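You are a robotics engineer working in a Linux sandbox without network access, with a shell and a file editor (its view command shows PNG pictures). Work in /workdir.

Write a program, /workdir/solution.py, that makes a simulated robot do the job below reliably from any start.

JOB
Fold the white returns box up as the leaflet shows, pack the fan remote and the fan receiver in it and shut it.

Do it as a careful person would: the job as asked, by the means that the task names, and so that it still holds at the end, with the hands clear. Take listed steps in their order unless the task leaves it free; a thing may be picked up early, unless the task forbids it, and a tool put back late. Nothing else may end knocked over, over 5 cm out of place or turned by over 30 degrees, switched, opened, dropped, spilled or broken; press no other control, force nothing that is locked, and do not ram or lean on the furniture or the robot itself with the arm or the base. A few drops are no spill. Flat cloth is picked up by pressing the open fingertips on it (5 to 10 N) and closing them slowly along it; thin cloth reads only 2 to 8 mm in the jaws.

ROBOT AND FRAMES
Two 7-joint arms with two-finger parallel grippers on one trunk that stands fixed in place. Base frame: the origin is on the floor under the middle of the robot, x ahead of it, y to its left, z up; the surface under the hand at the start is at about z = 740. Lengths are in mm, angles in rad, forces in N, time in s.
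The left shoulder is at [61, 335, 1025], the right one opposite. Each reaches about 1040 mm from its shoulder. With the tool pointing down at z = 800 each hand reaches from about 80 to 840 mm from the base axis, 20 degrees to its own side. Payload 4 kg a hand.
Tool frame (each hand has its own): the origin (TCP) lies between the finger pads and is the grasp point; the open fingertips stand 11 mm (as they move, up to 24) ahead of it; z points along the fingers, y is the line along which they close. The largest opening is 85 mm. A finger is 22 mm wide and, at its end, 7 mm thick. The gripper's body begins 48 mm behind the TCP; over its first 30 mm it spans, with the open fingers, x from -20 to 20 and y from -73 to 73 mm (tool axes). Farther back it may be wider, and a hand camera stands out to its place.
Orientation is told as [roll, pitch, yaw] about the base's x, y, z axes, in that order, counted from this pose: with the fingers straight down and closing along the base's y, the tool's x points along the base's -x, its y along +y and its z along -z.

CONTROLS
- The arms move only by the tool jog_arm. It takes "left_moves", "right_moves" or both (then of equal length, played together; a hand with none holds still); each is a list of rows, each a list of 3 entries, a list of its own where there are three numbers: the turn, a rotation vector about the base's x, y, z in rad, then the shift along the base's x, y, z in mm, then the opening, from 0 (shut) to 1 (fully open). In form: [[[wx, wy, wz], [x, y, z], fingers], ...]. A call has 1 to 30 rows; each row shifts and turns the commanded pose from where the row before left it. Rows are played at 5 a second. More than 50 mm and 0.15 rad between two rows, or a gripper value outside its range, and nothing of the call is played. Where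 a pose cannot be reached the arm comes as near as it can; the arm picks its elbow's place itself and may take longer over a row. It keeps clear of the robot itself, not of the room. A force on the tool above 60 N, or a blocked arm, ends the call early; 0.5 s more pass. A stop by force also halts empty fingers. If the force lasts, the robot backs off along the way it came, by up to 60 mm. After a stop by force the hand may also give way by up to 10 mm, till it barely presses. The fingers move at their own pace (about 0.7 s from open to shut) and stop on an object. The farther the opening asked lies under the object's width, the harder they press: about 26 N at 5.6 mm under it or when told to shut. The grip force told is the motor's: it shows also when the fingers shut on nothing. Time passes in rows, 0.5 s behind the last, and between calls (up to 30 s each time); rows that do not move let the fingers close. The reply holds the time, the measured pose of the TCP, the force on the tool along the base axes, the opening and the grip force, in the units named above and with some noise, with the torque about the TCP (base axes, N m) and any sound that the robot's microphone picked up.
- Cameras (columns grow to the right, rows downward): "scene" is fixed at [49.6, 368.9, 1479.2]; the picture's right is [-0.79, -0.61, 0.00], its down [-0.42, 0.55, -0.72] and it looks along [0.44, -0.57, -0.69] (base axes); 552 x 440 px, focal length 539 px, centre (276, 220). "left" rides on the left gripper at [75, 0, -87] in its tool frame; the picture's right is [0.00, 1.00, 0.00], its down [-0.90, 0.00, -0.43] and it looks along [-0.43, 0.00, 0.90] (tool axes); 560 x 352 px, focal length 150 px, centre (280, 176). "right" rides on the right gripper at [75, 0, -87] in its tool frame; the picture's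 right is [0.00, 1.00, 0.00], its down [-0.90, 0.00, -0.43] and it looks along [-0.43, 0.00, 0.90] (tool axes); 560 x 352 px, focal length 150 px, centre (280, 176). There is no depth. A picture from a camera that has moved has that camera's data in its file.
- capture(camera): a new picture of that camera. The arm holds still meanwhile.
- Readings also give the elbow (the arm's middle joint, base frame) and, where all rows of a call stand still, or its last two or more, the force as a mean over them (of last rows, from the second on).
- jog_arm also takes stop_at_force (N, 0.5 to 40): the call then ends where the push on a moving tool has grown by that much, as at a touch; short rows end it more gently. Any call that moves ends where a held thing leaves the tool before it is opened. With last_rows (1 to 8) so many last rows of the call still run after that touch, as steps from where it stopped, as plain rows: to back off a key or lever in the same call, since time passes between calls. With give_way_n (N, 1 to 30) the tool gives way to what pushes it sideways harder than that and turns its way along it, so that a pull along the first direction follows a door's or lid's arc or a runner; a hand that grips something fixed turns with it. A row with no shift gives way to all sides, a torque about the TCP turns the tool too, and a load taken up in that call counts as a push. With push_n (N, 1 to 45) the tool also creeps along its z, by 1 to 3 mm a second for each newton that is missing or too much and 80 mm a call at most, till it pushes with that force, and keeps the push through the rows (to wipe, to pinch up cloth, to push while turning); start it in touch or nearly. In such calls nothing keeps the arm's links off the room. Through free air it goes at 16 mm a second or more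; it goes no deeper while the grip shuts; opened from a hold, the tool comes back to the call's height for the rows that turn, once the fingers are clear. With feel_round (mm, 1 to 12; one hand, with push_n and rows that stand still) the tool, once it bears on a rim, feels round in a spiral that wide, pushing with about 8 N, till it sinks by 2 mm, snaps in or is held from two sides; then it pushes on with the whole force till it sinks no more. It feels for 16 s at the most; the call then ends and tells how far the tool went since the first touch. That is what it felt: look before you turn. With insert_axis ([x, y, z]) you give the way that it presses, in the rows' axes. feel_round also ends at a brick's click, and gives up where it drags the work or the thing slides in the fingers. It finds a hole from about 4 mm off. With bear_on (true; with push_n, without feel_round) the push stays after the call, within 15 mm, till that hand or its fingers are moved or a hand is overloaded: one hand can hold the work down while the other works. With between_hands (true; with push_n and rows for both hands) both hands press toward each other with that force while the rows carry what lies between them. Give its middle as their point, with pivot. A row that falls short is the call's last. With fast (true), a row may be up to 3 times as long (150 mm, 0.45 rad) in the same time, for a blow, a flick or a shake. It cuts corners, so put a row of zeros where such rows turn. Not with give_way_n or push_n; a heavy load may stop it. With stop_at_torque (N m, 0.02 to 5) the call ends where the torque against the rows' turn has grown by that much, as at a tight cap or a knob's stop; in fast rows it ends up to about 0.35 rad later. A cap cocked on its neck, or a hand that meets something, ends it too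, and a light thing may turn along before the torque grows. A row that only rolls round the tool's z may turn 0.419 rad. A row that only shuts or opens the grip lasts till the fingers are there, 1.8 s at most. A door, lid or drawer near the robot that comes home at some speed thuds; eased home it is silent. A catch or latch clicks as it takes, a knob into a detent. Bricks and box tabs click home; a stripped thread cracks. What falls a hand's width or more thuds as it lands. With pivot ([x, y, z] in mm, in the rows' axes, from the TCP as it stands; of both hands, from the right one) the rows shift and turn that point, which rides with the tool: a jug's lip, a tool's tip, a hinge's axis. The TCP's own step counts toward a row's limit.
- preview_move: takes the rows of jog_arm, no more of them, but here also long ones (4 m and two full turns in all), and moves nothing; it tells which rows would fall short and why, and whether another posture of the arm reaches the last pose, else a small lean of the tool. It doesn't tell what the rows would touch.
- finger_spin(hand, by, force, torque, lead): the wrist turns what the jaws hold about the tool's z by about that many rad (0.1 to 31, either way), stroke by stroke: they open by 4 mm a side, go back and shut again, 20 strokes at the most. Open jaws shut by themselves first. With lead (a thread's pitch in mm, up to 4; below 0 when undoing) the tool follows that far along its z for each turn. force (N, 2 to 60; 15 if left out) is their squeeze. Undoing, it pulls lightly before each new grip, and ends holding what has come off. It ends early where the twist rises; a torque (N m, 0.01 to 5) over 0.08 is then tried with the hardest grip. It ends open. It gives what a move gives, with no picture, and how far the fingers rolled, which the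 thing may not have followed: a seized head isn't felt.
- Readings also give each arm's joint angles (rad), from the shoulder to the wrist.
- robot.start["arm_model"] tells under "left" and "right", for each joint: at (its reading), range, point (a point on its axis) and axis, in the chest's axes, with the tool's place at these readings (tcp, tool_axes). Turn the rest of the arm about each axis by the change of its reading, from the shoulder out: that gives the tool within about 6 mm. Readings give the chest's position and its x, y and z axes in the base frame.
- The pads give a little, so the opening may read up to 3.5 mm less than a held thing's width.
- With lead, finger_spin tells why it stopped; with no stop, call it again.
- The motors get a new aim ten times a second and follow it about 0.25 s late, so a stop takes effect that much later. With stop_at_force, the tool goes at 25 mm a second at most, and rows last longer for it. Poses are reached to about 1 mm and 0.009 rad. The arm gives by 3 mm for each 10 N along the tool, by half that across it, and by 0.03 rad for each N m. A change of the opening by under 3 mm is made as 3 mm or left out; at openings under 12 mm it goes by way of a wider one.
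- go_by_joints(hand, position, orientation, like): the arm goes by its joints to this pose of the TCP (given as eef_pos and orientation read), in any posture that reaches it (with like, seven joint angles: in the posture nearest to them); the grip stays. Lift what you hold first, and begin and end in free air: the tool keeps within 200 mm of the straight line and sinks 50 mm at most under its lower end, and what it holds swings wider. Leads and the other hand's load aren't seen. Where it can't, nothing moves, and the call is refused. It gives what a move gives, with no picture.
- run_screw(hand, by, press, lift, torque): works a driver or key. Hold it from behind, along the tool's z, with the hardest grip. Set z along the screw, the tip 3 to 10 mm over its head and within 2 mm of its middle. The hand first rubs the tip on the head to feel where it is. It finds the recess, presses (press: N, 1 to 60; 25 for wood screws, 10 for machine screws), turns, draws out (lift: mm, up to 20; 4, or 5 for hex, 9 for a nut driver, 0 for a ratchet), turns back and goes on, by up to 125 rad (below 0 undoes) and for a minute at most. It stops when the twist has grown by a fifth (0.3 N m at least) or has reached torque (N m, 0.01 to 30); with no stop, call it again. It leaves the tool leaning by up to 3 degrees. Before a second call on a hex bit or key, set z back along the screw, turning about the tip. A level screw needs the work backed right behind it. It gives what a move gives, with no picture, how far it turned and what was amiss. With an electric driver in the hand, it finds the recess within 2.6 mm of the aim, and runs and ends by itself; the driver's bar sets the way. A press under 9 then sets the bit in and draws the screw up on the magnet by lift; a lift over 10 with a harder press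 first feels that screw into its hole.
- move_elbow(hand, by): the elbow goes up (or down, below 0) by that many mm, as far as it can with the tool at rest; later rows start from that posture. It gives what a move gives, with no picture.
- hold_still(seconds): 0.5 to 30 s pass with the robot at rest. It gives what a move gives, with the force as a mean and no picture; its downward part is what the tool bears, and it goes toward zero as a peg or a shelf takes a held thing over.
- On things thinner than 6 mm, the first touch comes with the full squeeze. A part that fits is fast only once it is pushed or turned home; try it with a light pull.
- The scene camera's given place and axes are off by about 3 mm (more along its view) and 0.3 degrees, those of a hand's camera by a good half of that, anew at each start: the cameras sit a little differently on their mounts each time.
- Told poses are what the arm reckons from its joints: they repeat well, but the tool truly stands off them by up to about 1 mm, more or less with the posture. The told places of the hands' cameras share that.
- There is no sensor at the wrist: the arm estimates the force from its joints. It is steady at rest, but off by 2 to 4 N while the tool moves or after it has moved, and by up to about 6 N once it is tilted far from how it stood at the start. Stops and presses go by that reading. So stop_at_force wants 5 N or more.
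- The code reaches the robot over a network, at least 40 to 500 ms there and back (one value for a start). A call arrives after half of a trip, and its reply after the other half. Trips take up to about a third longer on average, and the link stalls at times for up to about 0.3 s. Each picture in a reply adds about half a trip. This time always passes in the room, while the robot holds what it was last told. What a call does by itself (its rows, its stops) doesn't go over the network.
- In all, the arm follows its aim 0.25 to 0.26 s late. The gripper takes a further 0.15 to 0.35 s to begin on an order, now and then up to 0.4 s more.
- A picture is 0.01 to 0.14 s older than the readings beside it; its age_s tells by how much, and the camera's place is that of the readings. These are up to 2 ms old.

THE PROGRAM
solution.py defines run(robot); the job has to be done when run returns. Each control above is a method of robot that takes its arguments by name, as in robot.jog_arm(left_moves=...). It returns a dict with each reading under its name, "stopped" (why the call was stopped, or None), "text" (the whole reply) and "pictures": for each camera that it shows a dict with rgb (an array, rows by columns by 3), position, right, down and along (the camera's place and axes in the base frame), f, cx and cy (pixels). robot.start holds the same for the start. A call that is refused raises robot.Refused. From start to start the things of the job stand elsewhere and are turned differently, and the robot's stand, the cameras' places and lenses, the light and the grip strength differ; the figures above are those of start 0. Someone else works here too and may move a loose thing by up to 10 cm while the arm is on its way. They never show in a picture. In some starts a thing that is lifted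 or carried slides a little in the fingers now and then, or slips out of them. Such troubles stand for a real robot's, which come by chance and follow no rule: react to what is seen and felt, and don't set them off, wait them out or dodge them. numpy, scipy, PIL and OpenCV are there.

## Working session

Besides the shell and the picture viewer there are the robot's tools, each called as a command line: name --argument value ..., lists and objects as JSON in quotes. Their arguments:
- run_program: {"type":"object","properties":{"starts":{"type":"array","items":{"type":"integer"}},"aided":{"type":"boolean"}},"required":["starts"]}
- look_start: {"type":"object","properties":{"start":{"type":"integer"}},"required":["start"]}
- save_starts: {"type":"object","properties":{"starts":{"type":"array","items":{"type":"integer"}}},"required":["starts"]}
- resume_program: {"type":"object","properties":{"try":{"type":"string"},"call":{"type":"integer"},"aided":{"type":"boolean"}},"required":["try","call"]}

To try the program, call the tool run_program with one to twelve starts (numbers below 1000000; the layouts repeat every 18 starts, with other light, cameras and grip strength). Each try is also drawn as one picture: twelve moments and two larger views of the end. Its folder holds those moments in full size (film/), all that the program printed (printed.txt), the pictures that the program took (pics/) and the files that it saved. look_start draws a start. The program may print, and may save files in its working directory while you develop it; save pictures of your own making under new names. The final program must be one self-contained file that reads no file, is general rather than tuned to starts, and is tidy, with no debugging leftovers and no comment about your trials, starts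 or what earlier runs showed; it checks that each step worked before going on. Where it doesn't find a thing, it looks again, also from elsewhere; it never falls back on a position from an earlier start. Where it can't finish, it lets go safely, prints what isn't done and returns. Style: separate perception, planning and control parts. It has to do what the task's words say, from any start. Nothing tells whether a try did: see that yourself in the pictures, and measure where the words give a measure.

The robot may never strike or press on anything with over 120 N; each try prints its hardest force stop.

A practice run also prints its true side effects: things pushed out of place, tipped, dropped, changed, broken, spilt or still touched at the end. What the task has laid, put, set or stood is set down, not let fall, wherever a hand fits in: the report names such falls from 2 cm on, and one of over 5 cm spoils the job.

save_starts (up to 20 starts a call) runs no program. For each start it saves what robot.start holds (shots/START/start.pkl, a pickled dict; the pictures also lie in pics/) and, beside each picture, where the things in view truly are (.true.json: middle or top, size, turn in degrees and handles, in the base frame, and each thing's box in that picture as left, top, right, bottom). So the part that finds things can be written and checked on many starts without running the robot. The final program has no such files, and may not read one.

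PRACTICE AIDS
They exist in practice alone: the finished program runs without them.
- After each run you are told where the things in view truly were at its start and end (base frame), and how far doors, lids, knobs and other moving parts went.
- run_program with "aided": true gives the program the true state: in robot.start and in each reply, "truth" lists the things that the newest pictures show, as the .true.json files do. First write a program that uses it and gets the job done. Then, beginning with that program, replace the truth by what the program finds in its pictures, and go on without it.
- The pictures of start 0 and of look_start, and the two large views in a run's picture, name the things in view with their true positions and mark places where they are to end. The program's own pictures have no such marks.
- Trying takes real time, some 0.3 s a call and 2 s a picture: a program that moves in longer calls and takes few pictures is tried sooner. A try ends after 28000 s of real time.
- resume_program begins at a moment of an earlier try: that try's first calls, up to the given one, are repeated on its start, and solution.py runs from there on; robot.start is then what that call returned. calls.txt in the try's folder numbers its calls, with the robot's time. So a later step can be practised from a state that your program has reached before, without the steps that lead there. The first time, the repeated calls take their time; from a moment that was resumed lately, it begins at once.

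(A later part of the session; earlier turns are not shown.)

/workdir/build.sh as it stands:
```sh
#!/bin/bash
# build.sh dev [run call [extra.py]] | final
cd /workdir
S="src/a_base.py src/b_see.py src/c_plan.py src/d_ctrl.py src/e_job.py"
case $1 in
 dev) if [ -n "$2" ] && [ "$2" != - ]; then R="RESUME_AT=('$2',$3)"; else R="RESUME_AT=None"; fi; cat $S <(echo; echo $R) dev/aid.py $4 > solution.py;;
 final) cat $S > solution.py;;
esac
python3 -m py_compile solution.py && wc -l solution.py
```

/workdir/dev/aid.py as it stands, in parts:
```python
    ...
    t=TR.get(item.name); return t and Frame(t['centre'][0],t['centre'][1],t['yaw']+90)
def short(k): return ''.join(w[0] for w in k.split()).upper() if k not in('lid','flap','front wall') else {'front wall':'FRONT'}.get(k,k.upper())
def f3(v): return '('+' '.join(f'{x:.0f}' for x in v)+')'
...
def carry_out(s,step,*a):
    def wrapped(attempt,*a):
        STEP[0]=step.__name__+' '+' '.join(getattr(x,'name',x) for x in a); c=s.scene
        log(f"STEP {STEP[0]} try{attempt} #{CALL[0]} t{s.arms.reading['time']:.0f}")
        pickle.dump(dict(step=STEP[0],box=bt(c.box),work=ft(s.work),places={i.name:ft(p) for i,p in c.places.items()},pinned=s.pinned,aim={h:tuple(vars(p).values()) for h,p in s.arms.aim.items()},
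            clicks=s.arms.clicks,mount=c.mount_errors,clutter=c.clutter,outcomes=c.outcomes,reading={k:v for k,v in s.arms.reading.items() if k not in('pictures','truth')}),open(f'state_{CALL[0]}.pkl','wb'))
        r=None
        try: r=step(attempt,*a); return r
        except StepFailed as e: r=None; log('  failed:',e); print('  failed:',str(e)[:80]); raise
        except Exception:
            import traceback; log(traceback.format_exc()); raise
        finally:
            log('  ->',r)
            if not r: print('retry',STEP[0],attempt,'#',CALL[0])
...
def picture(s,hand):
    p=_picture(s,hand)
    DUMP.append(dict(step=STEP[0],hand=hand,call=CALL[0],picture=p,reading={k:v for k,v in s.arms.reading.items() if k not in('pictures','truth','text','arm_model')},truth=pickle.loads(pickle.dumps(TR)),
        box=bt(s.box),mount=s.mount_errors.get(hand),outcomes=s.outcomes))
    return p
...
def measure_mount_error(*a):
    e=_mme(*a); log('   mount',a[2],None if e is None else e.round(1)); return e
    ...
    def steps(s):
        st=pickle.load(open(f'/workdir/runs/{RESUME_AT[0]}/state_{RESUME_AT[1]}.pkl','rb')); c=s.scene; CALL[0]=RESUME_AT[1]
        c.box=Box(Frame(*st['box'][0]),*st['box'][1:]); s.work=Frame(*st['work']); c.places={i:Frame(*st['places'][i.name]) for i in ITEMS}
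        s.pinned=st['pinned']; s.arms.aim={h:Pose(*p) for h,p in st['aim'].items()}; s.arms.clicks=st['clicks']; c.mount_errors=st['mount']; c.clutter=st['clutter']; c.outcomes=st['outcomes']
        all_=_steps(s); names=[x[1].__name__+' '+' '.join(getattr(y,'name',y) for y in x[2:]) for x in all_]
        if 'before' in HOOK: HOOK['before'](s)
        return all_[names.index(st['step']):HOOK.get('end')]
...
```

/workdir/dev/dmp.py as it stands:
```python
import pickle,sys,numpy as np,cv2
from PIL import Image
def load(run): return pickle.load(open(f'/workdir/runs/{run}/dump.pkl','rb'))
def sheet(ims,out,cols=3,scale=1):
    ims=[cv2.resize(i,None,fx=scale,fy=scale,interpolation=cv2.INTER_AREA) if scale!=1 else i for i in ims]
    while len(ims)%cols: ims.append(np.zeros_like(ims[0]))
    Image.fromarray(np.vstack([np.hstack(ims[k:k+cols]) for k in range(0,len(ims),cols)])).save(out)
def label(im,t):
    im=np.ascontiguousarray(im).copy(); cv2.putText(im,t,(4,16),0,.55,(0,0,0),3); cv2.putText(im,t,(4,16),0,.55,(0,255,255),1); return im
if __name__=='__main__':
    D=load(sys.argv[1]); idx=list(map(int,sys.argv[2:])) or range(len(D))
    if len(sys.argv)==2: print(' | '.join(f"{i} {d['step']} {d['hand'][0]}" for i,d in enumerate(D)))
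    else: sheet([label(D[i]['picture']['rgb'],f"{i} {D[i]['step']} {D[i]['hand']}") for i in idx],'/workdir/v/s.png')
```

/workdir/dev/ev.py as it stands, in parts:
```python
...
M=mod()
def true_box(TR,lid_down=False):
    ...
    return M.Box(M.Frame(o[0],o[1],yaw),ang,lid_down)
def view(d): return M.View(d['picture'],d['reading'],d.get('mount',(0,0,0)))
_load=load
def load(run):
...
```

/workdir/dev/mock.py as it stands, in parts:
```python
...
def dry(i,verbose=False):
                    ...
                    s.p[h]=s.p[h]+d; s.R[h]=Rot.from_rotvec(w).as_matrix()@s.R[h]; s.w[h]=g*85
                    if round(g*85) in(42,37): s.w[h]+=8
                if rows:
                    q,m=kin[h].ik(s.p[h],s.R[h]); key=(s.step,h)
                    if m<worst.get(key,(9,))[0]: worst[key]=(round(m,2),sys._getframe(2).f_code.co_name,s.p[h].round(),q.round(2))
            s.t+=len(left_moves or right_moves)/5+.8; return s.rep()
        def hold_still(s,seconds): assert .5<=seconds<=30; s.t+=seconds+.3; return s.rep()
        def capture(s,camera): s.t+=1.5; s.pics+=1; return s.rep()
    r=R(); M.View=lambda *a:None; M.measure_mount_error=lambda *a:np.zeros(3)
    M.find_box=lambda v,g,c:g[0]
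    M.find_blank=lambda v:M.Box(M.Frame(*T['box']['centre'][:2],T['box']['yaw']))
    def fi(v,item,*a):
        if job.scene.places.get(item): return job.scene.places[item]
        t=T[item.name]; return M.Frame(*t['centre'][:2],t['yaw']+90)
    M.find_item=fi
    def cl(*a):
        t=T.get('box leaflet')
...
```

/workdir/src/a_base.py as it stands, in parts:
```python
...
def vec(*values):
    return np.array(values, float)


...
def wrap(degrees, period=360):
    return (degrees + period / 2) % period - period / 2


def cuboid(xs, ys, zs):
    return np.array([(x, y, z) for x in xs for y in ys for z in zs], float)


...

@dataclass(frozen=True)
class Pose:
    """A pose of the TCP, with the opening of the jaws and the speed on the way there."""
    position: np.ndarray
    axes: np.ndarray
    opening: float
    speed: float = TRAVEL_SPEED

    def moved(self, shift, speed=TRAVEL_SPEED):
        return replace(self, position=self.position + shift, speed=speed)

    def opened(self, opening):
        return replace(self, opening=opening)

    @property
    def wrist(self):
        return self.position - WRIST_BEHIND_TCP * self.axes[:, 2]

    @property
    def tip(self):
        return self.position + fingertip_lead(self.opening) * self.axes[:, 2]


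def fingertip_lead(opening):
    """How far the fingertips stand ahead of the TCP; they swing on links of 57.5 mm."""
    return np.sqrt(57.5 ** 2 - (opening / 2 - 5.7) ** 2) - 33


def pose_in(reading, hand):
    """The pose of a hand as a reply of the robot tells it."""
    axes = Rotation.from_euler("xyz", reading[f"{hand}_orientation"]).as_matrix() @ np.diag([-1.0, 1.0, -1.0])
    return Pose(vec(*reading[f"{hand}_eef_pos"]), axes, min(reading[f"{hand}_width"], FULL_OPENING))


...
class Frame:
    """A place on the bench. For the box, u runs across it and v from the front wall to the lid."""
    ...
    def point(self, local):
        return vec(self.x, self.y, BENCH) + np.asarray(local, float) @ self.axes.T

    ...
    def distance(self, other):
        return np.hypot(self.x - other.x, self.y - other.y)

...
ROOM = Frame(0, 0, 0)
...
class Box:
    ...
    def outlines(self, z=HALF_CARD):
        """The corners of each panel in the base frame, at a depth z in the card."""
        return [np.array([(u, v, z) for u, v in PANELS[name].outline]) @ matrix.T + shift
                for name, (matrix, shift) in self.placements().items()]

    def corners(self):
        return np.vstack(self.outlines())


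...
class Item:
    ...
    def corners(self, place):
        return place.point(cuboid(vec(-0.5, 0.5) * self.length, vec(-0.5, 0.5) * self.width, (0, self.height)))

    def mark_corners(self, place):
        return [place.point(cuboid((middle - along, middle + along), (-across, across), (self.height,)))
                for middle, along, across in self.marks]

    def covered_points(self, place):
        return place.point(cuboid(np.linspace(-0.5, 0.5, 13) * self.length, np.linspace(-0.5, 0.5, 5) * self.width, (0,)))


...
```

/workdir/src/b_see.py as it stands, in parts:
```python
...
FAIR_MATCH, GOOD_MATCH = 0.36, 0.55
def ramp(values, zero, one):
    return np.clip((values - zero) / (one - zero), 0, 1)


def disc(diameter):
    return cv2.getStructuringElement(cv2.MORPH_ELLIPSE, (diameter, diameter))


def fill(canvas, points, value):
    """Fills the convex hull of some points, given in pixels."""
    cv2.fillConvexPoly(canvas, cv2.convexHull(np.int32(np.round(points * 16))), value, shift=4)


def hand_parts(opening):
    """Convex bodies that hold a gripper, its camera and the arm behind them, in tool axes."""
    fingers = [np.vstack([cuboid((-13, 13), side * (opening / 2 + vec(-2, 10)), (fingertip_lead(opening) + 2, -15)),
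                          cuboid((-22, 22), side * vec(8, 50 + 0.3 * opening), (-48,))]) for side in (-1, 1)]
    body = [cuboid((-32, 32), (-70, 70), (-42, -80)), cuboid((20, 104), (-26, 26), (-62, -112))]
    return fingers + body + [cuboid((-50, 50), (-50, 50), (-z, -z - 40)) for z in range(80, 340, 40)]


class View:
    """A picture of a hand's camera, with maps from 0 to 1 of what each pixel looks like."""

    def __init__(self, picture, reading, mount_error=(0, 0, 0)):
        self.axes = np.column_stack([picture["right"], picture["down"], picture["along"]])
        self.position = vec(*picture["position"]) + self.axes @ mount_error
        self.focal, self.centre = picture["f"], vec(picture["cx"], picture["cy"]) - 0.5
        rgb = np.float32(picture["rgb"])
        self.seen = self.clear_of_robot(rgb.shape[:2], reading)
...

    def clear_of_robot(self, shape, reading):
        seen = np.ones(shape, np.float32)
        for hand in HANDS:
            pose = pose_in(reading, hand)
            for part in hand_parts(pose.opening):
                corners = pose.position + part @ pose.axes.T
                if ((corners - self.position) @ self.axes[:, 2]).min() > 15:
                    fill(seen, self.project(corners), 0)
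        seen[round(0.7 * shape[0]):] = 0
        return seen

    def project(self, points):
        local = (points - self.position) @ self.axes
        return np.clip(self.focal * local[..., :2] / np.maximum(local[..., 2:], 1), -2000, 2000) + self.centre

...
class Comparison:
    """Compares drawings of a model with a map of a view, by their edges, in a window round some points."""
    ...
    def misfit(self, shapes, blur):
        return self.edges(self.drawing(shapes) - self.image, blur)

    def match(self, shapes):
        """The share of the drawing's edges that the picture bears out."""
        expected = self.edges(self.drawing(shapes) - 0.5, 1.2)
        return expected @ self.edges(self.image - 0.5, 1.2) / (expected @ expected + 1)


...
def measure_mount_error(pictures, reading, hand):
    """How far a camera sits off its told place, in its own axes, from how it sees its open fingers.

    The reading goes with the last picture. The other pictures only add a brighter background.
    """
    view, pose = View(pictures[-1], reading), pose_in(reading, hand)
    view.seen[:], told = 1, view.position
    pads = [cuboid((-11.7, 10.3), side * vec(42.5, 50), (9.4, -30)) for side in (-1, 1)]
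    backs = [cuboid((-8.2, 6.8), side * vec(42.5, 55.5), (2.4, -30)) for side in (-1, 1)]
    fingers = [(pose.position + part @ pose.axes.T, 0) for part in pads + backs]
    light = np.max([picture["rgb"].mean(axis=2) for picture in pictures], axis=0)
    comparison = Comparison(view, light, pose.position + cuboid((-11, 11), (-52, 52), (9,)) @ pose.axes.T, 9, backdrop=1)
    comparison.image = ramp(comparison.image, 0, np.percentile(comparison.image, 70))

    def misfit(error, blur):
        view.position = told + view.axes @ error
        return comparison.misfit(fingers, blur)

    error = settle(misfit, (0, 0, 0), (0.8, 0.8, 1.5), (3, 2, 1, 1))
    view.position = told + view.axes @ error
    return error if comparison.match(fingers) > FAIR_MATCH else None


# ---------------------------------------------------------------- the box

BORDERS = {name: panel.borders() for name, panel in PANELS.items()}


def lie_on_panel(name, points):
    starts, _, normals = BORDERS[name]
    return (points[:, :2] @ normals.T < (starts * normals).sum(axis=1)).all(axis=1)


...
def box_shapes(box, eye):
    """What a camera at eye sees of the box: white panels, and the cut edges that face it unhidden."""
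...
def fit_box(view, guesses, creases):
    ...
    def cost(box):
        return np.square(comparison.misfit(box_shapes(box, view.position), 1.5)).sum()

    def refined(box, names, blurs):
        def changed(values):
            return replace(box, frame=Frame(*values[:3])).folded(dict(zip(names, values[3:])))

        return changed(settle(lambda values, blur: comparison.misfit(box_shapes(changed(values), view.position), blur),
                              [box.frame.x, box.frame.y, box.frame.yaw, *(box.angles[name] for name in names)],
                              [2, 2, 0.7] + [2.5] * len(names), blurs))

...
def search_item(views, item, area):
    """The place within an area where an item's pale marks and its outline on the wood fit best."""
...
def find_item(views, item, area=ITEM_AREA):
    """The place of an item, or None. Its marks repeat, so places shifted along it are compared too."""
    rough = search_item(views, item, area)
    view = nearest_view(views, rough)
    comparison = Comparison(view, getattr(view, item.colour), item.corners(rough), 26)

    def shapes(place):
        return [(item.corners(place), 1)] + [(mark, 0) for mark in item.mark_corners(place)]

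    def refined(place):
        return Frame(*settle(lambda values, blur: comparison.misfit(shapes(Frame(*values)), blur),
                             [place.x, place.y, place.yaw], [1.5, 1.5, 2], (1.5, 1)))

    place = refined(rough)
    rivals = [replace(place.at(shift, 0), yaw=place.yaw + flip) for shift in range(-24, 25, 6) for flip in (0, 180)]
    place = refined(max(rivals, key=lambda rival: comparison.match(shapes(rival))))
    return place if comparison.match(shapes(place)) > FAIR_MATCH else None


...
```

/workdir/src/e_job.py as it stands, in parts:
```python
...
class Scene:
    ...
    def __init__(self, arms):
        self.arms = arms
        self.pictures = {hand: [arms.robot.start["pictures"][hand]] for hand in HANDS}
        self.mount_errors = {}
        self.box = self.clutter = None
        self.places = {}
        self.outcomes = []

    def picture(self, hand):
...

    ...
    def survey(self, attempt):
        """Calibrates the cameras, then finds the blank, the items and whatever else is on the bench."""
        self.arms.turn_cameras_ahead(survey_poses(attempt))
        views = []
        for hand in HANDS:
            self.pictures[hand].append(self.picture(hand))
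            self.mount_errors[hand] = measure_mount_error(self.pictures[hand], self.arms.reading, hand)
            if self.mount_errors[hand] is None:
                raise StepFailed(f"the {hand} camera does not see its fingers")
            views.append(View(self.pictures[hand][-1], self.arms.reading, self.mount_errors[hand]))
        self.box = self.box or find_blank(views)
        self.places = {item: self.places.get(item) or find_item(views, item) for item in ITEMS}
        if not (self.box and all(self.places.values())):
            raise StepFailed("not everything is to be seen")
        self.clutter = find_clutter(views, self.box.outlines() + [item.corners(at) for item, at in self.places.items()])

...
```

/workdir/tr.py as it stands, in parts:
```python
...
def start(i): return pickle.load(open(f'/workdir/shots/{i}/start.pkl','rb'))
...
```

View /workdir/v/s.png

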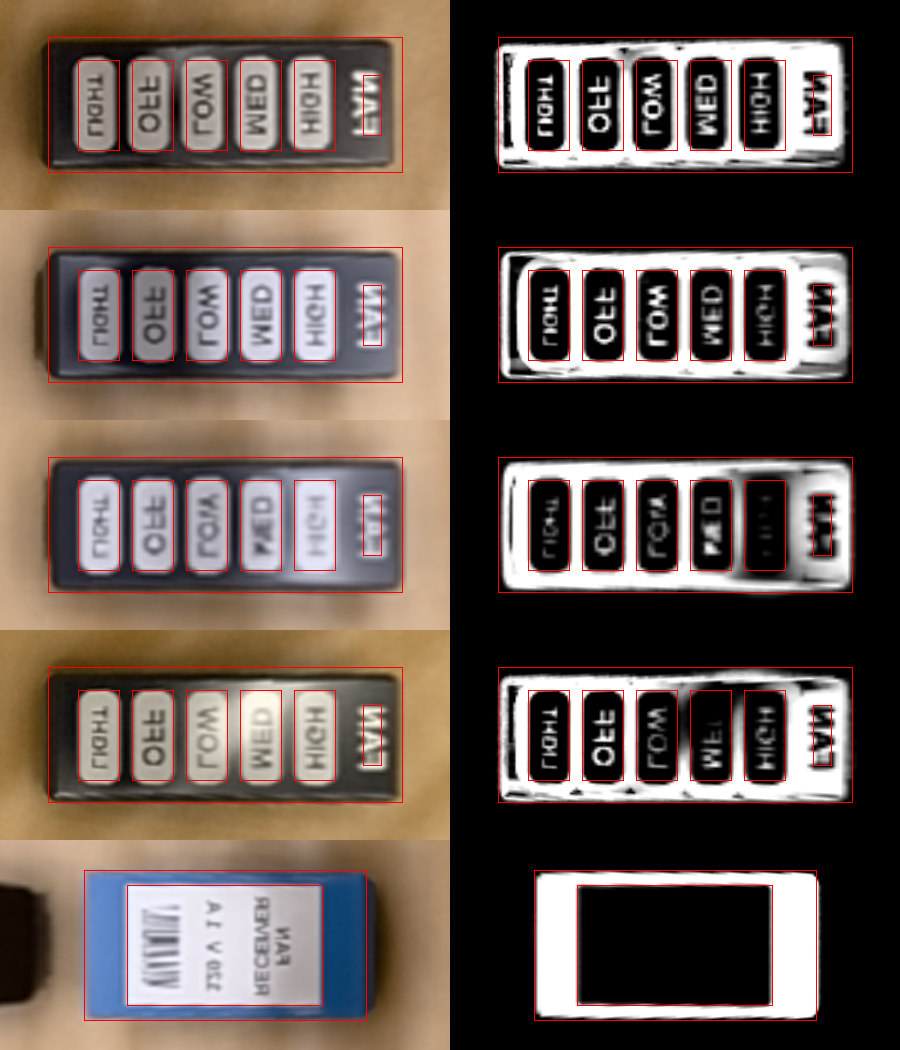

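```bash
cd /workdir; python3 - <<'EOF'
p='src/b_see.py'; s=open(p).read()
s=s.replace('''    body = [cuboid((-32, 32), (-70, 70), (-42, -80)), cuboid((20, 104), (-26, 26), (-62, -112))]
''','''    palm = np.vstack([cuboid((-23, 23), (-70, 70), (-45,)), cuboid((-34, 34), (-70, 70), (-66, -80))])
    body = [palm, cuboid((20, 104), (-26, 26), (-62, -112))]
''')
s=s.replace('''    def match(self, shapes):''','''    def cost(self, shapes):
        return np.square(self.misfit(shapes, 1.5)).sum()

    def match(self, shapes):''')
s=s.replace("        return np.square(comparison.misfit(box_shapes(box, view.position), 1.5)).sum()","        return comparison.cost(box_shapes(box, view.position))")
s=s.replace("place = refined(max(rivals, key=lambda rival: comparison.match(shapes(rival))))","place = refined(min(rivals, key=lambda rival: comparison.cost(shapes(rival))))")
s=s.replace("comparison = Comparison(view, getattr(view, item.colour), item.corners(rough), 26)","comparison = Comparison(view, getattr(view, item.colour), item.corners(rough), 40)")
open(p,'w').write(s)
EOF
cd dev; cat > v16.py <<'EOF'
from ev import *
import re
from multiprocessing import Pool
def job(run):
    D=load(run); out=[]; seen=set()
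    for k,d in enumerate(D):
        if d['hand']!='left' or not re.match('survey|clear|pack',d['step']): continue
        if d.get('mount') is None: d['mount']=[x['mount'] for x in D if x['hand']=='left' and x.get('mount') is not None][0]
        key=tuple(np.round(np.array(d['picture']['position'])/3))
        if key in seen: continue
        seen.add(key); v=view(d)
        for it in M.ITEMS:
            t=d['truth'].get(it.name)
            if not t: continue
            f=M.Frame(*t['centre'][:2],t['yaw']+90); px=v.project(it.covered_points(f)+[0,0,17]).astype(int)
            vis=np.mean([0<=x<560 and 0<=y<352 and v.seen[y,x] for x,y in px]); p=M.find_item([v],it); dist=np.linalg.norm(v.position-f.point((0,0,0)))
            out.append((run,k,it.name,round(vis,2),round(dist),p and round(p.distance(f),1),p and round(M.wrap(p.yaw-f.yaw,180),1),round(t['centre'][2])))
    return out
if __name__=='__main__':
    R=sum(Pool(2).map(job,sys.argv[1:]),[])
    good=[r for r in R if r[5] is not None and r[5]<4]
    print(len(R),'good',len(good),'rms',np.sqrt(np.mean([r[5]**2 for r in good])))
    for r in R:
        if r not in good and (r[5] is not None or r[3]>.7): print(*r)
EOF
time python3 v16.py 042_start0 042_start1 042_start7 042_start10 042_start11 042_start12 041_start17 041_start8 041_start14 041_start3 041_start5 041_start6
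```

```text
232 good 152 rms 1.5357794180977395
042_start7 52 fan receiver 1.0 383 5.2 0.8 752
042_start7 58 fan receiver 1.0 382 5.4 1.1 752
042_start7 61 fan receiver 1.0 385 5.1 1.0 752
042_start10 2 fan receiver 0.88 303 4.4 -1.5 749
042_start10 8 fan receiver 0.91 291 4.0 -1.1 749
042_start11 4 fan remote 0.69 486 19.2 0.2 748
042_start11 44 fan receiver 0.78 301 None None 749
042_start11 44 fan remote 1.0 386 None None 748
042_start11 51 fan remote 1.0 155 None None 748
042_start11 54 fan remote 1.0 156 None None 748
042_start11 57 fan remote 1.0 156 None None 748
041_start17 38 fan remote 1.0 292 7.3 0.6 748
041_start17 41 fan receiver 0.82 381 4.7 -0.6 752
041_start3 36 fan receiver 1.0 387 6.4 1.3 752
041_start3 37 fan receiver 1.0 387 5.8 1.2 752
041_start5 31 fan remote 1.0 382 4.2 0.2 748
041_start5 32 fan remote 0.69 320 7.6 -0.1 748
041_start5 33 fan remote 1.0 380 4.4 0.3 748
041_start5 35 fan receiver 0.94 386 9.0 0.0 752
041_start6 35 fan receiver 1.0 419 7.9 -0.1 752
real	3m40.984s
user	6m34.154s
sys	0m3.424s
```

```bash
cd /workdir; grep -A34 "STEP pack fan receiver try0" runs/042_start11/log.txt | cut -c1-140; grep -A12 "STEP lay_ready  try0" runs/042_start11/log.txt | cut -c1-140;  grep "box .*err" runs/042_start11/log.txt | awk '{print $6}' | tr '\n' ' '; grep -c heard runs/042_start11/log.txt
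```

```text
STEP pack fan receiver try0 #205 t451
   #206 t455 go l:e(4 -2 16) F(-3 3 23) 
   #207 t457 lift BW=25 LID=1
   #208 t458 go 
   [40] box 479.8 10.9 181.8 m0.82 BW=25 | err -0.4 0.6 -0.2  (1.0s)
   #210 t463 go 
   [41] item fan receiver (631 280 180) | err -0.4 -0.1 -0.3
   #212 t467 go 
   [42] item fan receiver (629 280 180) | err -1.6 -0.5 -0.2
   #214 t469 pick_up 
   #215 t471 lower 
   #216 t473 set_opening 
   STOP stopped in row 11 (left hand): the held thing left the tool; the commanded pose is now the
   FAIL stopped in row 11 (left hand): the held thing left the tool; the commanded pose is now the measured one
   #217 t476 carry 
  failed: stopped in row 11 (left hand): the held thing left the tool; the commanded pose is now the measured one
  -> None
   #219 t479 set_opening 
   #220 t481 lift 
   #221 t483 lift 
STEP pack fan receiver try1 #221 t483
   #222 t484 go 
   #223 t486 go 
   [43] box 479.8 10.2 181.9 m0.81 BW=25 | err -0.4 -0.0 -0.1  (0.9s)
   #225 t489 go 
   [44] item fan receiver NOT FOUND true (553 160 -7)
   #227 t493 go 
   [45] item fan receiver (552 160 353) | err -1.4 0.1 -0.4
   #229 t497 go 
   [46] item fan receiver (552 160 353) | err -0.6 0.2 -0.3
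   #231 t500 go 
   [47] item fan receiver (552 160 352) | err -1.4 0.1 -0.6
   #233 t503 pick_up 
   #234 t505 lower 
   #235 t507 set_opening 
STEP lay_ready  try0 #50 t98
   #51 t103 go 
   [14] box 446.2 -336.7 178.8 m0.82  | err -0.6 -0.9 0.2  (0.3s)
   #53 t107 go 
   #54 t114 slide_card l:e(1 -7 7) F(-1 -10 15) r:e(3 -5 9) F(-1 -9 19) 
   #55 t116 lift 
   #56 t118 go 
   #57 t119 go 
   [15] box 473.6 -9.2 179.7 m0.82  | err -1.0 -1.2 0.1  (0.6s)
  -> False
STEP lay_ready  try1 #58 t119
   #59 t122 go 
   [16] box 473.9 -9.0 179.7 m0.82  | err -0.7 -1.0 0.1  (0.3s)
m0.87 m0.82 m0.82 m0.82 m0.82 m0.82 m0.81 m0.84 m0.82 m0.81 m0.79 m0.78 m0.75 m0.74 m0.72 m0.72 m0.70 m0.69 m0.56 m0.80 m0.76 m0.73 m0.74 m0.68 m0.70 m0.70 m0.69 m0.82 m0.81 m0.82 m0.81 m0.83 m0.82 m0.82 m0.82 1
```

```bash
cd /workdir/dev; cat > v17.py <<'EOF'
from ev import *
ims=[]
for run,k,name in (('042_start11',51,'fan remote'),('042_start11',44,'fan receiver'),('042_start11',50,'fan remote')):
    d=load(run)[k]; v=view(d); it=[i for i in M.ITEMS if i.name==name][0]; t=d['truth'][name]; f=M.Frame(*t['centre'][:2],t['yaw']+90)
    r=M.search_item([v],it,M.ITEM_AREA); print(r,f)
    c=M.Comparison(v,getattr(v,it.colour),it.corners(f),40); print(c.match([(it.corners(f),1)]+[(m,0) for m in it.mark_corners(f)]))
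    ims+=[label(np.uint8(d['picture']['rgb']*(0.5+0.5*v.seen[...,None])),f'{run} {k}'),np.uint8(np.dstack([getattr(v,it.colour),v.not_wood*.5,v.not_wood*.5])*255)]
sheet(ims,'/workdir/v/s.png',2)
EOF
python3 v17.py
```

```text
Frame(x=430, y=280, yaw=180) Frame(x=432.0, y=279.0, yaw=0.0)
0.23003438
Frame(x=552, y=158, yaw=355) Frame(x=553.0, y=160.0, yaw=-7.0)
0.01510823
Frame(x=430, y=278, yaw=0) Frame(x=432.0, y=279.0, yaw=0.0)
0.6508002
```

View /workdir/v/s.png

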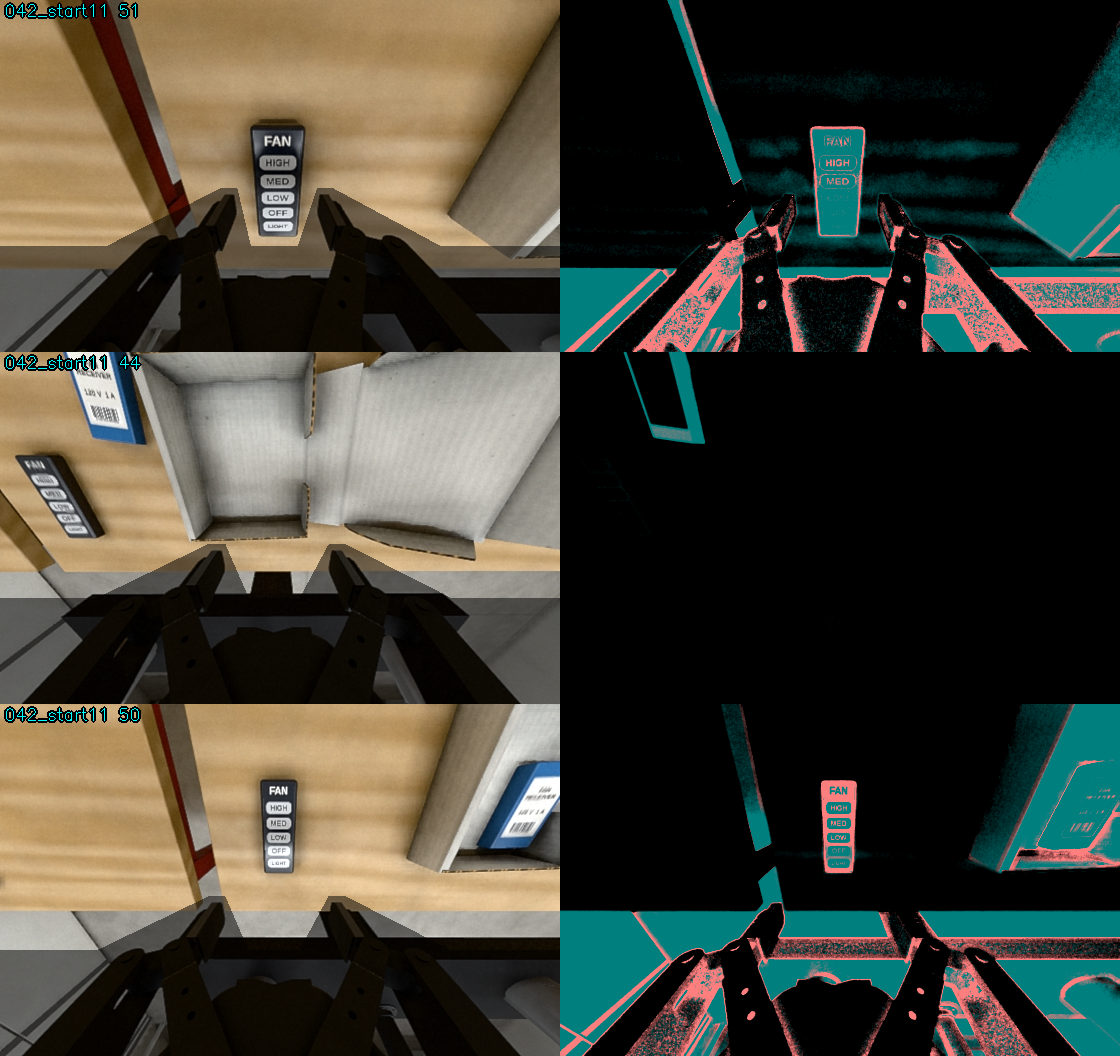

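```bash
cd /workdir/dev; cat > v18.py <<'EOF'
from ev import *
for run in sys.argv[1:]:
    D=load(run)
    for h in M.HANDS:
        W=[];C=[];first=None
        for k,d in enumerate(D):
            if d['hand']!=h: continue
            if d.get('mount') is None: d['mount']=(0,0,0)
            v=view(d); rgb=np.float32(d['picture']['rgb']); light=rgb.mean(2); warmth=(rgb[...,0]-rgb[...,2])/(light+60)
            if first is None:
                usable=warmth[(v.seen>0)&(light>0.5*np.median(light[v.seen>0]))]; wood=np.percentile(usable,70); first=(wood,np.median(np.append(usable[usable<wood-0.2],wood-0.33)),np.mean(usable>wood-.15),np.mean(usable<wood-.2))
            b=true_box(d['truth'])
            if not b: continue
            m=np.zeros(light.shape,np.uint8)
            for o in b.outlines(): M.fill(m,v.project(o),1)
            bench=np.zeros_like(m); M.fill(bench,v.project(M.ROOM.point(M.cuboid((350,600),(-400,350),(0,)))),1)
            a=(bench>0)&(cv2.dilate(m,M.disc(15))==0)&(v.seen>0); c=(cv2.erode(m,M.disc(7))>0)&(v.seen>0)
            if a.sum()>3000: W.append(np.median(warmth[a]))
            if c.sum()>3000: C.append(np.median(warmth[c]))
        print(run,h,'first',np.round(first,2),'wood',np.percentile(W,[0,50,100]).round(2),'card',np.percentile(C,[0,50,100]).round(2))
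EOF
python3 v18.py 042_start0 042_start1 042_start7 042_start10 042_start11 042_start12 041_start17 041_start8 041_start14 041_start3 041_start5 041_start6 039_start4 039_start9
```

```text
042_start0 left first [0.45 0.11 0.71 0.28] wood [0.4  0.42 0.44] card [0.11 0.11 0.12]
042_start0 right first [0.45 0.13 0.74 0.26] wood [0.42 0.42 0.42] card [0.12 0.12 0.12]
042_start1 left first [0.42 0.09 0.67 0.32] wood [0.37 0.38 0.4 ] card [0.09 0.09 0.09]
042_start1 right first [0.38 0.05 0.65 0.35] wood [0.37 0.37 0.37] card [0.04 0.04 0.04]
042_start7 left first [0.33 0.   0.72 0.28] wood [0.24 0.29 0.31] card [-0.01 -0.    0.14]
042_start7 right first [0.38 0.05 0.71 0.28] wood [0.34 0.36 0.36] card [0.05 0.05 0.06]
042_start10 left first [0.46 0.11 0.72 0.28] wood [0.42 0.43 0.44] card [0.08 0.11 0.11]
042_start10 right first [0.45 0.12 0.74 0.26] wood [0.43 0.43 0.43] card [0.11 0.11 0.11]
042_start11 left first [0.38 0.04 0.74 0.25] wood [0.32 0.35 0.37] card [0.03 0.03 0.21]
042_start11 right first [0.44 0.1  0.71 0.28] wood [0.41 0.42 0.43] card [0.09 0.1  0.1 ]
042_start12 left first [0.47 0.14 0.7  0.29] wood [0.43 0.43 0.46] card [0.13 0.13 0.13]
042_start12 right first [0.49 0.16 0.7  0.3 ] wood [0.47 0.47 0.47] card [0.15 0.15 0.15]
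041_start17 left first [0.37 0.03 0.69 0.3 ] wood [0.31 0.33 0.35] card [0.02 0.03 0.04]
041_start17 right first [0.35 0.02 0.71 0.29] wood [0.32 0.33 0.35] card [0.02 0.02 0.03]
041_start8 left first [0.45 0.14 0.6  0.4 ] wood [0.38 0.43 0.45] card [0.13 0.13 0.15]
041_start8 right first [0.45 0.14 0.61 0.38] wood [0.44 0.46 0.47] card [0.13 0.14 0.14]
041_start14 left first [0.53 0.14 0.71 0.28] wood [0.46 0.51 0.52] card [0.12 0.16 0.19]
041_start14 right first [0.49 0.15 0.71 0.29] wood [0.46 0.49 0.5 ] card [0.14 0.14 0.15]
041_start3 left first [0.4  0.06 0.79 0.2 ] wood [0.35 0.38 0.39] card [0.05 0.06 0.06]
041_start3 right first [0.44 0.1  0.7  0.29] wood [0.42 0.43 0.46] card [0.1  0.1  0.11]
041_start5 left first [0.4  0.06 0.66 0.33] wood [0.35 0.38 0.39] card [0.06 0.06 0.08]
041_start5 right first [0.38 0.04 0.69 0.31] wood [0.36 0.37 0.39] card [0.04 0.04 0.05]
041_start6 left first [0.42 0.06 0.75 0.25] wood [0.37 0.39 0.41] card [0.06 0.06 0.1 ]
041_start6 right first [0.43 0.09 0.73 0.27] wood [0.42 0.44 0.45] card [0.08 0.08 0.09]
039_start4 left first [0.46 0.13 0.72 0.27] wood [0.42 0.44 0.47] card [0.11 0.13 0.13]
039_start4 right first [0.47 0.14 0.67 0.33] wood [0.46 0.47 0.47] card [0.14 0.14 0.14]
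039_start9 left first [0.49 0.14 0.78 0.21] wood [0.44 0.46 0.48] card [0.13 0.15 0.15]
039_start9 right first [0.54 0.19 0.76 0.24] wood [0.52 0.53 0.54] card [0.19 0.2  0.21]
```

```bash
cd /workdir; python3 - <<'EOF'
p='src/b_see.py'; s=open(p).read()
a=s.index('class View:'); b=s.index('    def clear_of_robot')
s=s[:a]+'''@dataclass(frozen=True)
class Calibration:
    """How far a camera sits off its told place, in its own axes, and how warm card and wood look to it."""
    mount_error: tuple = (0, 0, 0)
    white: float = 0.0
    wood: float = 1.0


class View:
    """A picture of a hand's camera, with maps from 0 to 1 of what each pixel looks like."""

    def __init__(self, picture, reading, calibration):
        self.axes = np.column_stack([picture["right"], picture["down"], picture["along"]])
        self.position = vec(*picture["position"]) + self.axes @ calibration.mount_error
        self.focal, self.centre = picture["f"], vec(picture["cx"], picture["cy"]) - 0.5
        rgb = np.float32(picture["rgb"])
        self.seen = self.clear_of_robot(rgb.shape[:2], reading)

        light = rgb.mean(axis=2)
        warmth = (rgb[..., 0] - rgb[..., 2]) / (light + 60)
        self.warmth = (warmth - calibration.white) / (calibration.wood - calibration.white)
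        self.brightness = light / np.median(light[self.seen > 0])
        thin_lines = 1 - light / (cv2.morphologyEx(light, cv2.MORPH_CLOSE, disc(7)) + 1)
        beside_pale = light / (cv2.dilate(light, disc(11)) + 1)

        self.not_wood = ramp(self.warmth, 0.72, 0.22)
        self.card = self.not_wood * ramp(thin_lines, 0.5, 0.12) * ramp(self.brightness, 0.2, 0.35)
        self.blue = ramp(self.warmth, -0.15, -0.6)
        self.black = self.not_wood * ramp(beside_pale, 0.8, 0.45) * ramp(self.warmth, -0.9, -0.55)

'''+s[b:]
s=s.replace("    view, pose = View(pictures[-1], reading), pose_in(reading, hand)","    view, pose = View(pictures[-1], reading, Calibration()), pose_in(reading, hand)")
s=s.replace('''    return error if comparison.match(fingers) > FAIR_MATCH else None
''','''    return error if comparison.match(fingers) > FAIR_MATCH else None


def calibrate(pictures, reading, hand):
    """A camera's calibration, or None. The last picture shows the whole bench, which is mostly bare."""
    view = View(pictures[-1], reading, Calibration())
    warmth = view.warmth[(view.seen > 0) & (view.brightness > 0.5)]
    wood = np.percentile(warmth, 70)
    white = np.median(np.append(warmth[warmth < wood - 0.2], wood - 0.33))
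    error = measure_mount_error(pictures, reading, hand)
    return None if error is None else Calibration(tuple(error), float(white), float(wood))
''')
open(p,'w').write(s)
p='src/e_job.py'; s=open(p).read()
s=s.replace("measure_mount_error(self.pictures","calibrate(self.pictures").replace("mount_errors","calibrations")
open(p,'w').write(s)
p='dev/aid.py'; s=open(p).read()
s=s.replace("mount=c.mount_errors","mount={h:tuple(vars(x).values()) for h,x in c.calibrations.items() if x}").replace("mount=s.mount_errors.get(hand)","cal=s.calibrations.get(hand) and tuple(vars(s.calibrations[hand]).values())").replace("c.mount_errors=st['mount']","c.calibrations={h:Calibration(*x) for h,x in st['mount'].items()}")
open(p,'w').write(s)
p='dev/mock.py'; s=open(p).read()
s=s.replace("M.measure_mount_error=lambda *a:np.zeros(3)","M.calibrate=lambda *a:M.Calibration()")
open(p,'w').write(s)
p='dev/ev.py'; s=open(p).read()
a=s.index('def view(d)'); b=s.index('def short')
s=s[:a]+'''def view(d): return M.View(d['picture'],d['reading'],d['calib'])
_load=load
def load(run):
    D=_load(run); n=int(run.split('start')[1])
    for h in M.HANDS:
        E=[d for d in D if d['hand']==h]; c=[d['cal'] for d in E if d.get('cal')]
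        if c: e=M.Calibration(*c[0])
        elif E:
            st=pickle.load(open(f"/workdir/shots/{n}/start.pkl",'rb')) if n<18 else {'pictures':{h:E[0]['picture']}}
            e=M.calibrate([st['pictures'][h],E[0]['picture']],E[0]['reading'],h)
        for d in E: d['calib']=e
    return D
'''+s[b:]
open(p,'w').write(s)
p='dev/v16.py'; s=open(p).read()
s=''.join(l for l in s.splitlines(True) if "d['mount']" not in l)
open(p,'w').write(s)
EOF
python3 dev/mock.py 3 4 | cut -c1-60; cd dev; time python3 v16.py 042_start0 042_start1 042_start7 042_start10 042_start11 042_start12 041_start17 041_start8 041_start14 041_start3 041_start5 041_start6
```

```text
3 t 510 calls 229 pics 42 work Frame(x=419.5849916887905, y=
4 t 508 calls 228 pics 42 work Frame(x=400.0, y=10, yaw=180)
232 good 158 rms 1.553049266867106
042_start7 52 fan receiver 1.0 383 5.3 1.0 752
042_start7 58 fan receiver 1.0 382 5.4 1.1 752
042_start7 61 fan receiver 1.0 385 5.1 1.0 752
042_start10 2 fan receiver 0.88 303 4.1 -0.5 749
042_start11 4 fan remote 0.69 486 19.2 0.5 748
041_start17 38 fan remote 1.0 292 7.3 0.7 748
041_start17 41 fan receiver 0.82 381 4.7 -0.6 752
041_start3 36 fan receiver 1.0 387 6.3 1.5 752
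041_start3 37 fan receiver 1.0 387 5.9 1.1 752
041_start5 31 fan remote 1.0 382 4.2 0.4 748
041_start5 32 fan remote 0.69 320 7.5 0.2 748
041_start5 33 fan remote 1.0 380 4.6 -0.3 748
041_start5 35 fan receiver 0.94 386 9.0 0.2 752
041_start6 35 fan receiver 1.0 419 7.9 -0.1 752
real	3m24.853s
user	6m12.842s
sys	0m3.266s
```

```bash
cd /workdir; ./build.sh dev
```

```text
1726 solution.py
```

run_program --starts '[18,19,28,30,31,33,20,22,27,34]' --aided true

```text
start 18: the program ran to its end; ended at 589 s after 235 calls; force stops 0; side effects: none; picture: runs/043_start18/film.png
truly, at the start (base frame, mm): white returns box middle [525.0, -221.0, 741.0], turned 139.0 degrees; fan remote middle [618.0, 20.0, 748.0], turned 68.0 degrees; white returns box inside top [524.0, -222.0, 743.0], turned 139.0 degrees; fan receiver middle [406.0, 103.0, 749.0], turned 107.0 degrees; white returns box back wall middle [458.0, -299.0, 741.0], turned to -0.0 degrees (shut 90.0, open 0.0); white returns box lid middle [394.0, -374.0, 741.0], turned to 0.0 degrees (shut 90.0, open 0.0); white returns box right front ear middle [506.0, -69.0, 741.0], turned to -0.0 degrees (shut 90.0, open 0.0); white returns box left lid wing middle [469.0, -443.0, 741.0], turned to 0.0 degrees (shut 90.0, open 0.0); white returns box right lid wing middle [314.0, -309.0, 741.0], turned to 0.0 degrees (shut 90.0, open 0.0); white returns box left back ear middle [544.0, -372.0, 741.0], turned to 0.0 degrees (shut 90.0, open 0.0); white returns box right back ear middle [372.0, -225.0, 741.0], turned to 0.0 degrees (shut 90.0, open 0.0); white returns box lid flap middle [333.0, -444.0, 741.0], turned to 0.0 degrees (shut 90.0, open 0.0); white returns box inner wall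 middle [631.0, -98.0, 741.0], turned to -0.0 degrees (shut 90.0, open 0.0); white returns box left side middle [611.0, -295.0, 741.0], turned to -0.0 degrees (shut 90.0, open 0.0); white returns box right side middle [439.0, -147.0, 741.0], turned to -0.0 degrees (shut 90.0, open 0.0); white returns box wall top middle [612.0, -120.0, 741.0], turned to -0.0 degrees (shut 90.0, open 0.0)
truly, at the end (base frame, mm): white returns box middle [483.0, 8.0, 741.0], turned 180.0 degrees; white returns box wall top middle [483.0, 82.0, 795.0], turned to 86.0 degrees (shut 90.0, open 0.0); white returns box front wall middle [483.0, 85.0, 768.0], turned to 89.5 degrees (shut 90.0, open 0.0); white returns box lid flap middle [483.0, 74.0, 773.0], turned to 88.6 degrees (shut 90.0, open 0.0); white returns box inner wall middle [483.0, 78.0, 769.0], turned to 93.3 degrees (shut 90.0, open 0.0); white returns box back wall middle [482.0, -69.0, 768.0], turned to 88.5 degrees (shut 90.0, open 0.0); white returns box left front ear middle [540.0, 81.0, 768.0], turned to 89.6 degrees (shut 90.0, open 0.0); white returns box lid middle [482.0, 2.0, 795.0], turned to 91.3 degrees (shut 90.0, open 0.0); white returns box right lid wing middle [401.0, 5.0, 775.0], turned to 91.7 degrees (shut 90.0, open 0.0); white returns box right side middle [396.0, 8.0, 768.0], turned to 89.2 degrees (shut 90.0, open 0.0); white returns box left lid wing middle [564.0, 5.0, 775.0], turned to 91.1 degrees (shut 90.0, open 0.0); white returns box left side middle [569.0, 8.0, 768.0], turned to 89.2 degrees (shut 90.0, open 0.0); box leaflet middle [848.0, -297.0, 873.0], turned -94.0 degrees
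truly, parts that move: white returns box back wall turns from 90 (shut) to 0 (open) degrees: -0 at the start, -0 to 90.5 on the way, 88.5 at the end; white returns box lid turns from 90 (shut) to 0 (open) degrees: 0 at the start, -0.3 to 91.3 on the way, 91.3 at the end; white returns box right front ear turns from 90 (shut) to 0 (open) degrees: -0 at the start, -10.8 to 172 on the way, 89.6 at the end; white returns box left lid wing turns from 90 (shut) to 0 (open) degrees: 0 at the start, 0 to 164.4 on the way, 91.1 at the end; white returns box right lid wing turns from 90 (shut) to 0 (open) degrees: 0 at the start, 0 to 165.1 on the way, 91.7 at the end; white returns box left back ear turns from 90 (shut) to 0 (open) degrees: 0 at the start, -9.9 to 172 on the way, 89.5 at the end; white returns box right back ear turns from 90 (shut) to 0 (open) degrees: 0 at the start, -10.8 to 172 on the way, 89.5 at the end; white returns box lid flap turns from 90 (shut) to 0 (open) degrees: 0 at the start, 0 to 106.8 on the way, 88.6 at the end
retry lay_ready  0 # 37
The box is folded, packed and shut.
real 2399 angles B=0 FRONT=90 WT=86 IW=93 BW=88 LID=91 FLAP=89 FS=89 FW=91 FBE=90 FFE=90 NS=89 NW=92 NBE=90 NFE=90

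start 19: the program ran to its end; ended at 494 s after 230 calls; force stops 0; side effects: none; picture: runs/043_start19/film.png
truly, at the start (base frame, mm): white returns box middle [533.0, -245.0, 741.0], turned 145.0 degrees; fan remote middle [580.0, 7.0, 748.0], turned -75.0 degrees; white returns box inside top [532.0, -246.0, 743.0], turned 145.0 degrees; fan receiver middle [406.0, 124.0, 749.0], turned -164.0 degrees; white returns box right front ear middle [498.0, -96.0, 741.0], turned to -0.0 degrees (shut 90.0, open 0.0); white returns box back wall middle [475.0, -330.0, 741.0], turned to -0.0 degrees (shut 90.0, open 0.0); white returns box right back ear middle [382.0, -265.0, 741.0], turned to 0.0 degrees (shut 90.0, open 0.0); white returns box inner wall middle [626.0, -111.0, 741.0], turned to -0.0 degrees (shut 90.0, open 0.0); white returns box right side middle [440.0, -180.0, 741.0], turned to -0.0 degrees (shut 90.0, open 0.0); white returns box wall top middle [609.0, -135.0, 741.0], turned to -0.0 degrees (shut 90.0, open 0.0); white returns box lid middle [419.0, -410.0, 741.0], turned to 0.0 degrees (shut 90.0, open 0.0); white returns box right lid wing middle [333.0, -355.0, 741.0], turned to 0.0 degrees (shut 90.0, open 0.0); white returns box left back ear middle [568.0, -393.0, 741.0], turned to 0.0 degrees (shut 90.0, open 0.0); white returns box front wall middle [592.0, -160.0, 741.0], turned to -0.0 degrees (shut 90.0, open 0.0); white returns box left side middle [627.0, -309.0, 741.0], turned to -0.0 degrees (shut 90.0, open 0.0); white returns box left lid wing middle [502.0, -471.0, 741.0], turned to 0.0 degrees (shut 90.0, open 0.0)
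truly, at the end (base frame, mm): white returns box wall top middle [480.0, 89.0, 795.0], turned to 84.7 degrees (shut 90.0, open 0.0); white returns box front wall middle [480.0, 92.0, 768.0], turned to 89.5 degrees (shut 90.0, open 0.0); white returns box lid flap middle [480.0, 80.0, 773.0], turned to 87.5 degrees (shut 90.0, open 0.0); white returns box inner wall middle [480.0, 85.0, 769.0], turned to 94.5 degrees (shut 90.0, open 0.0); white returns box back wall middle [482.0, -63.0, 768.0], turned to 87.6 degrees (shut 90.0, open 0.0); white returns box left front ear middle [537.0, 89.0, 768.0], turned to 89.6 degrees (shut 90.0, open 0.0); white returns box lid middle [481.0, 8.0, 795.0], turned to 92.3 degrees (shut 90.0, open 0.0); white returns box right lid wing middle [399.0, 10.0, 774.0], turned to 89.4 degrees (shut 90.0, open 0.0); white returns box right side middle [394.0, 14.0, 768.0], turned to 89.3 degrees (shut 90.0, open 0.0); white returns box left lid wing middle [563.0, 12.0, 774.0], turned to 89.3 degrees (shut 90.0, open 0.0); white returns box left side middle [568.0, 16.0, 768.0], turned to 89.3 degrees (shut 90.0, open 0.0)
truly, parts that move: white returns box right front ear turns from 90 (shut) to 0 (open) degrees: -0 at the start, -9.5 to 172 on the way, 89.6 at the end; white returns box back wall turns from 90 (shut) to 0 (open) degrees: -0 at the start, -0 to 90.5 on the way, 87.6 at the end; white returns box right back ear turns from 90 (shut) to 0 (open) degrees: 0 at the start, -9.5 to 172 on the way, 89.5 at the end; white returns box inner wall turns from 90 (shut) to 0 (open) degrees: -0 at the start, -0.2 to 123 on the way, 94.5 at the end; white returns box right side turns from 90 (shut) to 0 (open) degrees: -0 at the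 start, -0 to 139.2 on the way, 89.3 at the end; white returns box wall top turns from 90 (shut) to 0 (open) degrees: -0 at the start, -0.1 to 85.7 on the way, 84.7 at the end; white returns box lid turns from 90 (shut) to 0 (open) degrees: 0 at the start, 0 to 92.3 on the way, 92.3 at the end; white returns box right lid wing turns from 90 (shut) to 0 (open) degrees: 0 at the start, 0 to 165.4 on the way, 89.4 at the end
retry lay_ready  0 # 37
The box is folded, packed and shut.
real 2125 angles B=0 FRONT=90 WT=85 IW=94 BW=88 LID=92 FLAP=88 FS=89 FW=89 FBE=90 FFE=90 NS=89 NW=89 NBE=90 NFE=90

start 28: the program ran to its end; ended at 609 s after 243 calls; force stops 0; side effects: none; picture: runs/043_start28/film.png
truly, at the start (base frame, mm): white returns box middle [480.0, -197.0, 741.0], turned 142.0 degrees; fan remote middle [516.0, 171.0, 748.0], turned 85.0 degrees; white returns box inside top [479.0, -198.0, 743.0], turned 142.0 degrees; fan receiver middle [342.0, 135.0, 749.0], turned 45.0 degrees; white returns box left back ear middle [505.0, -348.0, 741.0], turned to 0.0 degrees (shut 90.0, open 0.0); white returns box left side middle [569.0, -267.0, 741.0], turned to -0.0 degrees (shut 90.0, open 0.0); white returns box left lid wing middle [433.0, -421.0, 741.0], turned to 0.0 degrees (shut 90.0, open 0.0); white returns box back wall middle [416.0, -278.0, 741.0], turned to -0.0 degrees (shut 90.0, open 0.0); white returns box lid middle [355.0, -355.0, 741.0], turned to 0.0 degrees (shut 90.0, open 0.0); white returns box left front ear middle [632.0, -187.0, 741.0], turned to -0.0 degrees (shut 90.0, open 0.0); white returns box front wall middle [544.0, -116.0, 741.0], turned to -0.0 degrees (shut 90.0, open 0.0); white returns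 box right back ear middle [328.0, -207.0, 741.0], turned to 0.0 degrees (shut 90.0, open 0.0); white returns box lid flap middle [297.0, -428.0, 741.0], turned to 0.0 degrees (shut 90.0, open 0.0); box leaflet middle [787.0, -181.0, 873.0], turned -89.0 degrees; white returns box right front ear middle [455.0, -46.0, 741.0], turned to -0.0 degrees (shut 90.0, open 0.0); white returns box right lid wing middle [273.0, -294.0, 741.0], turned to 0.0 degrees (shut 90.0, open 0.0)
truly, at the end (base frame, mm): white returns box wall top middle [482.0, 82.0, 795.0], turned to 84.2 degrees (shut 90.0, open 0.0); white returns box front wall middle [482.0, 85.0, 768.0], turned to 89.5 degrees (shut 90.0, open 0.0); white returns box lid flap middle [483.0, 74.0, 773.0], turned to 87.4 degrees (shut 90.0, open 0.0); white returns box inner wall middle [483.0, 78.0, 769.0], turned to 95.0 degrees (shut 90.0, open 0.0); white returns box back wall middle [488.0, -69.0, 768.0], turned to 87.6 degrees (shut 90.0, open 0.0); white returns box lid middle [486.0, 1.0, 795.0], turned to 92.3 degrees (shut 90.0, open 0.0); white returns box right lid wing middle [404.0, 1.0, 774.0], turned to 90.7 degrees (shut 90.0, open 0.0); white returns box right side middle [399.0, 5.0, 768.0], turned to 89.3 degrees (shut 90.0, open 0.0); white returns box left lid wing middle [567.0, 8.0, 774.0], turned to 91.7 degrees (shut 90.0, open 0.0); white returns box left side middle [572.0, 12.0, 768.0], turned to 89.3 degrees (shut 90.0, open 0.0); box leaflet middle [787.0, -181.0, 873.0], turned -89.0 degrees
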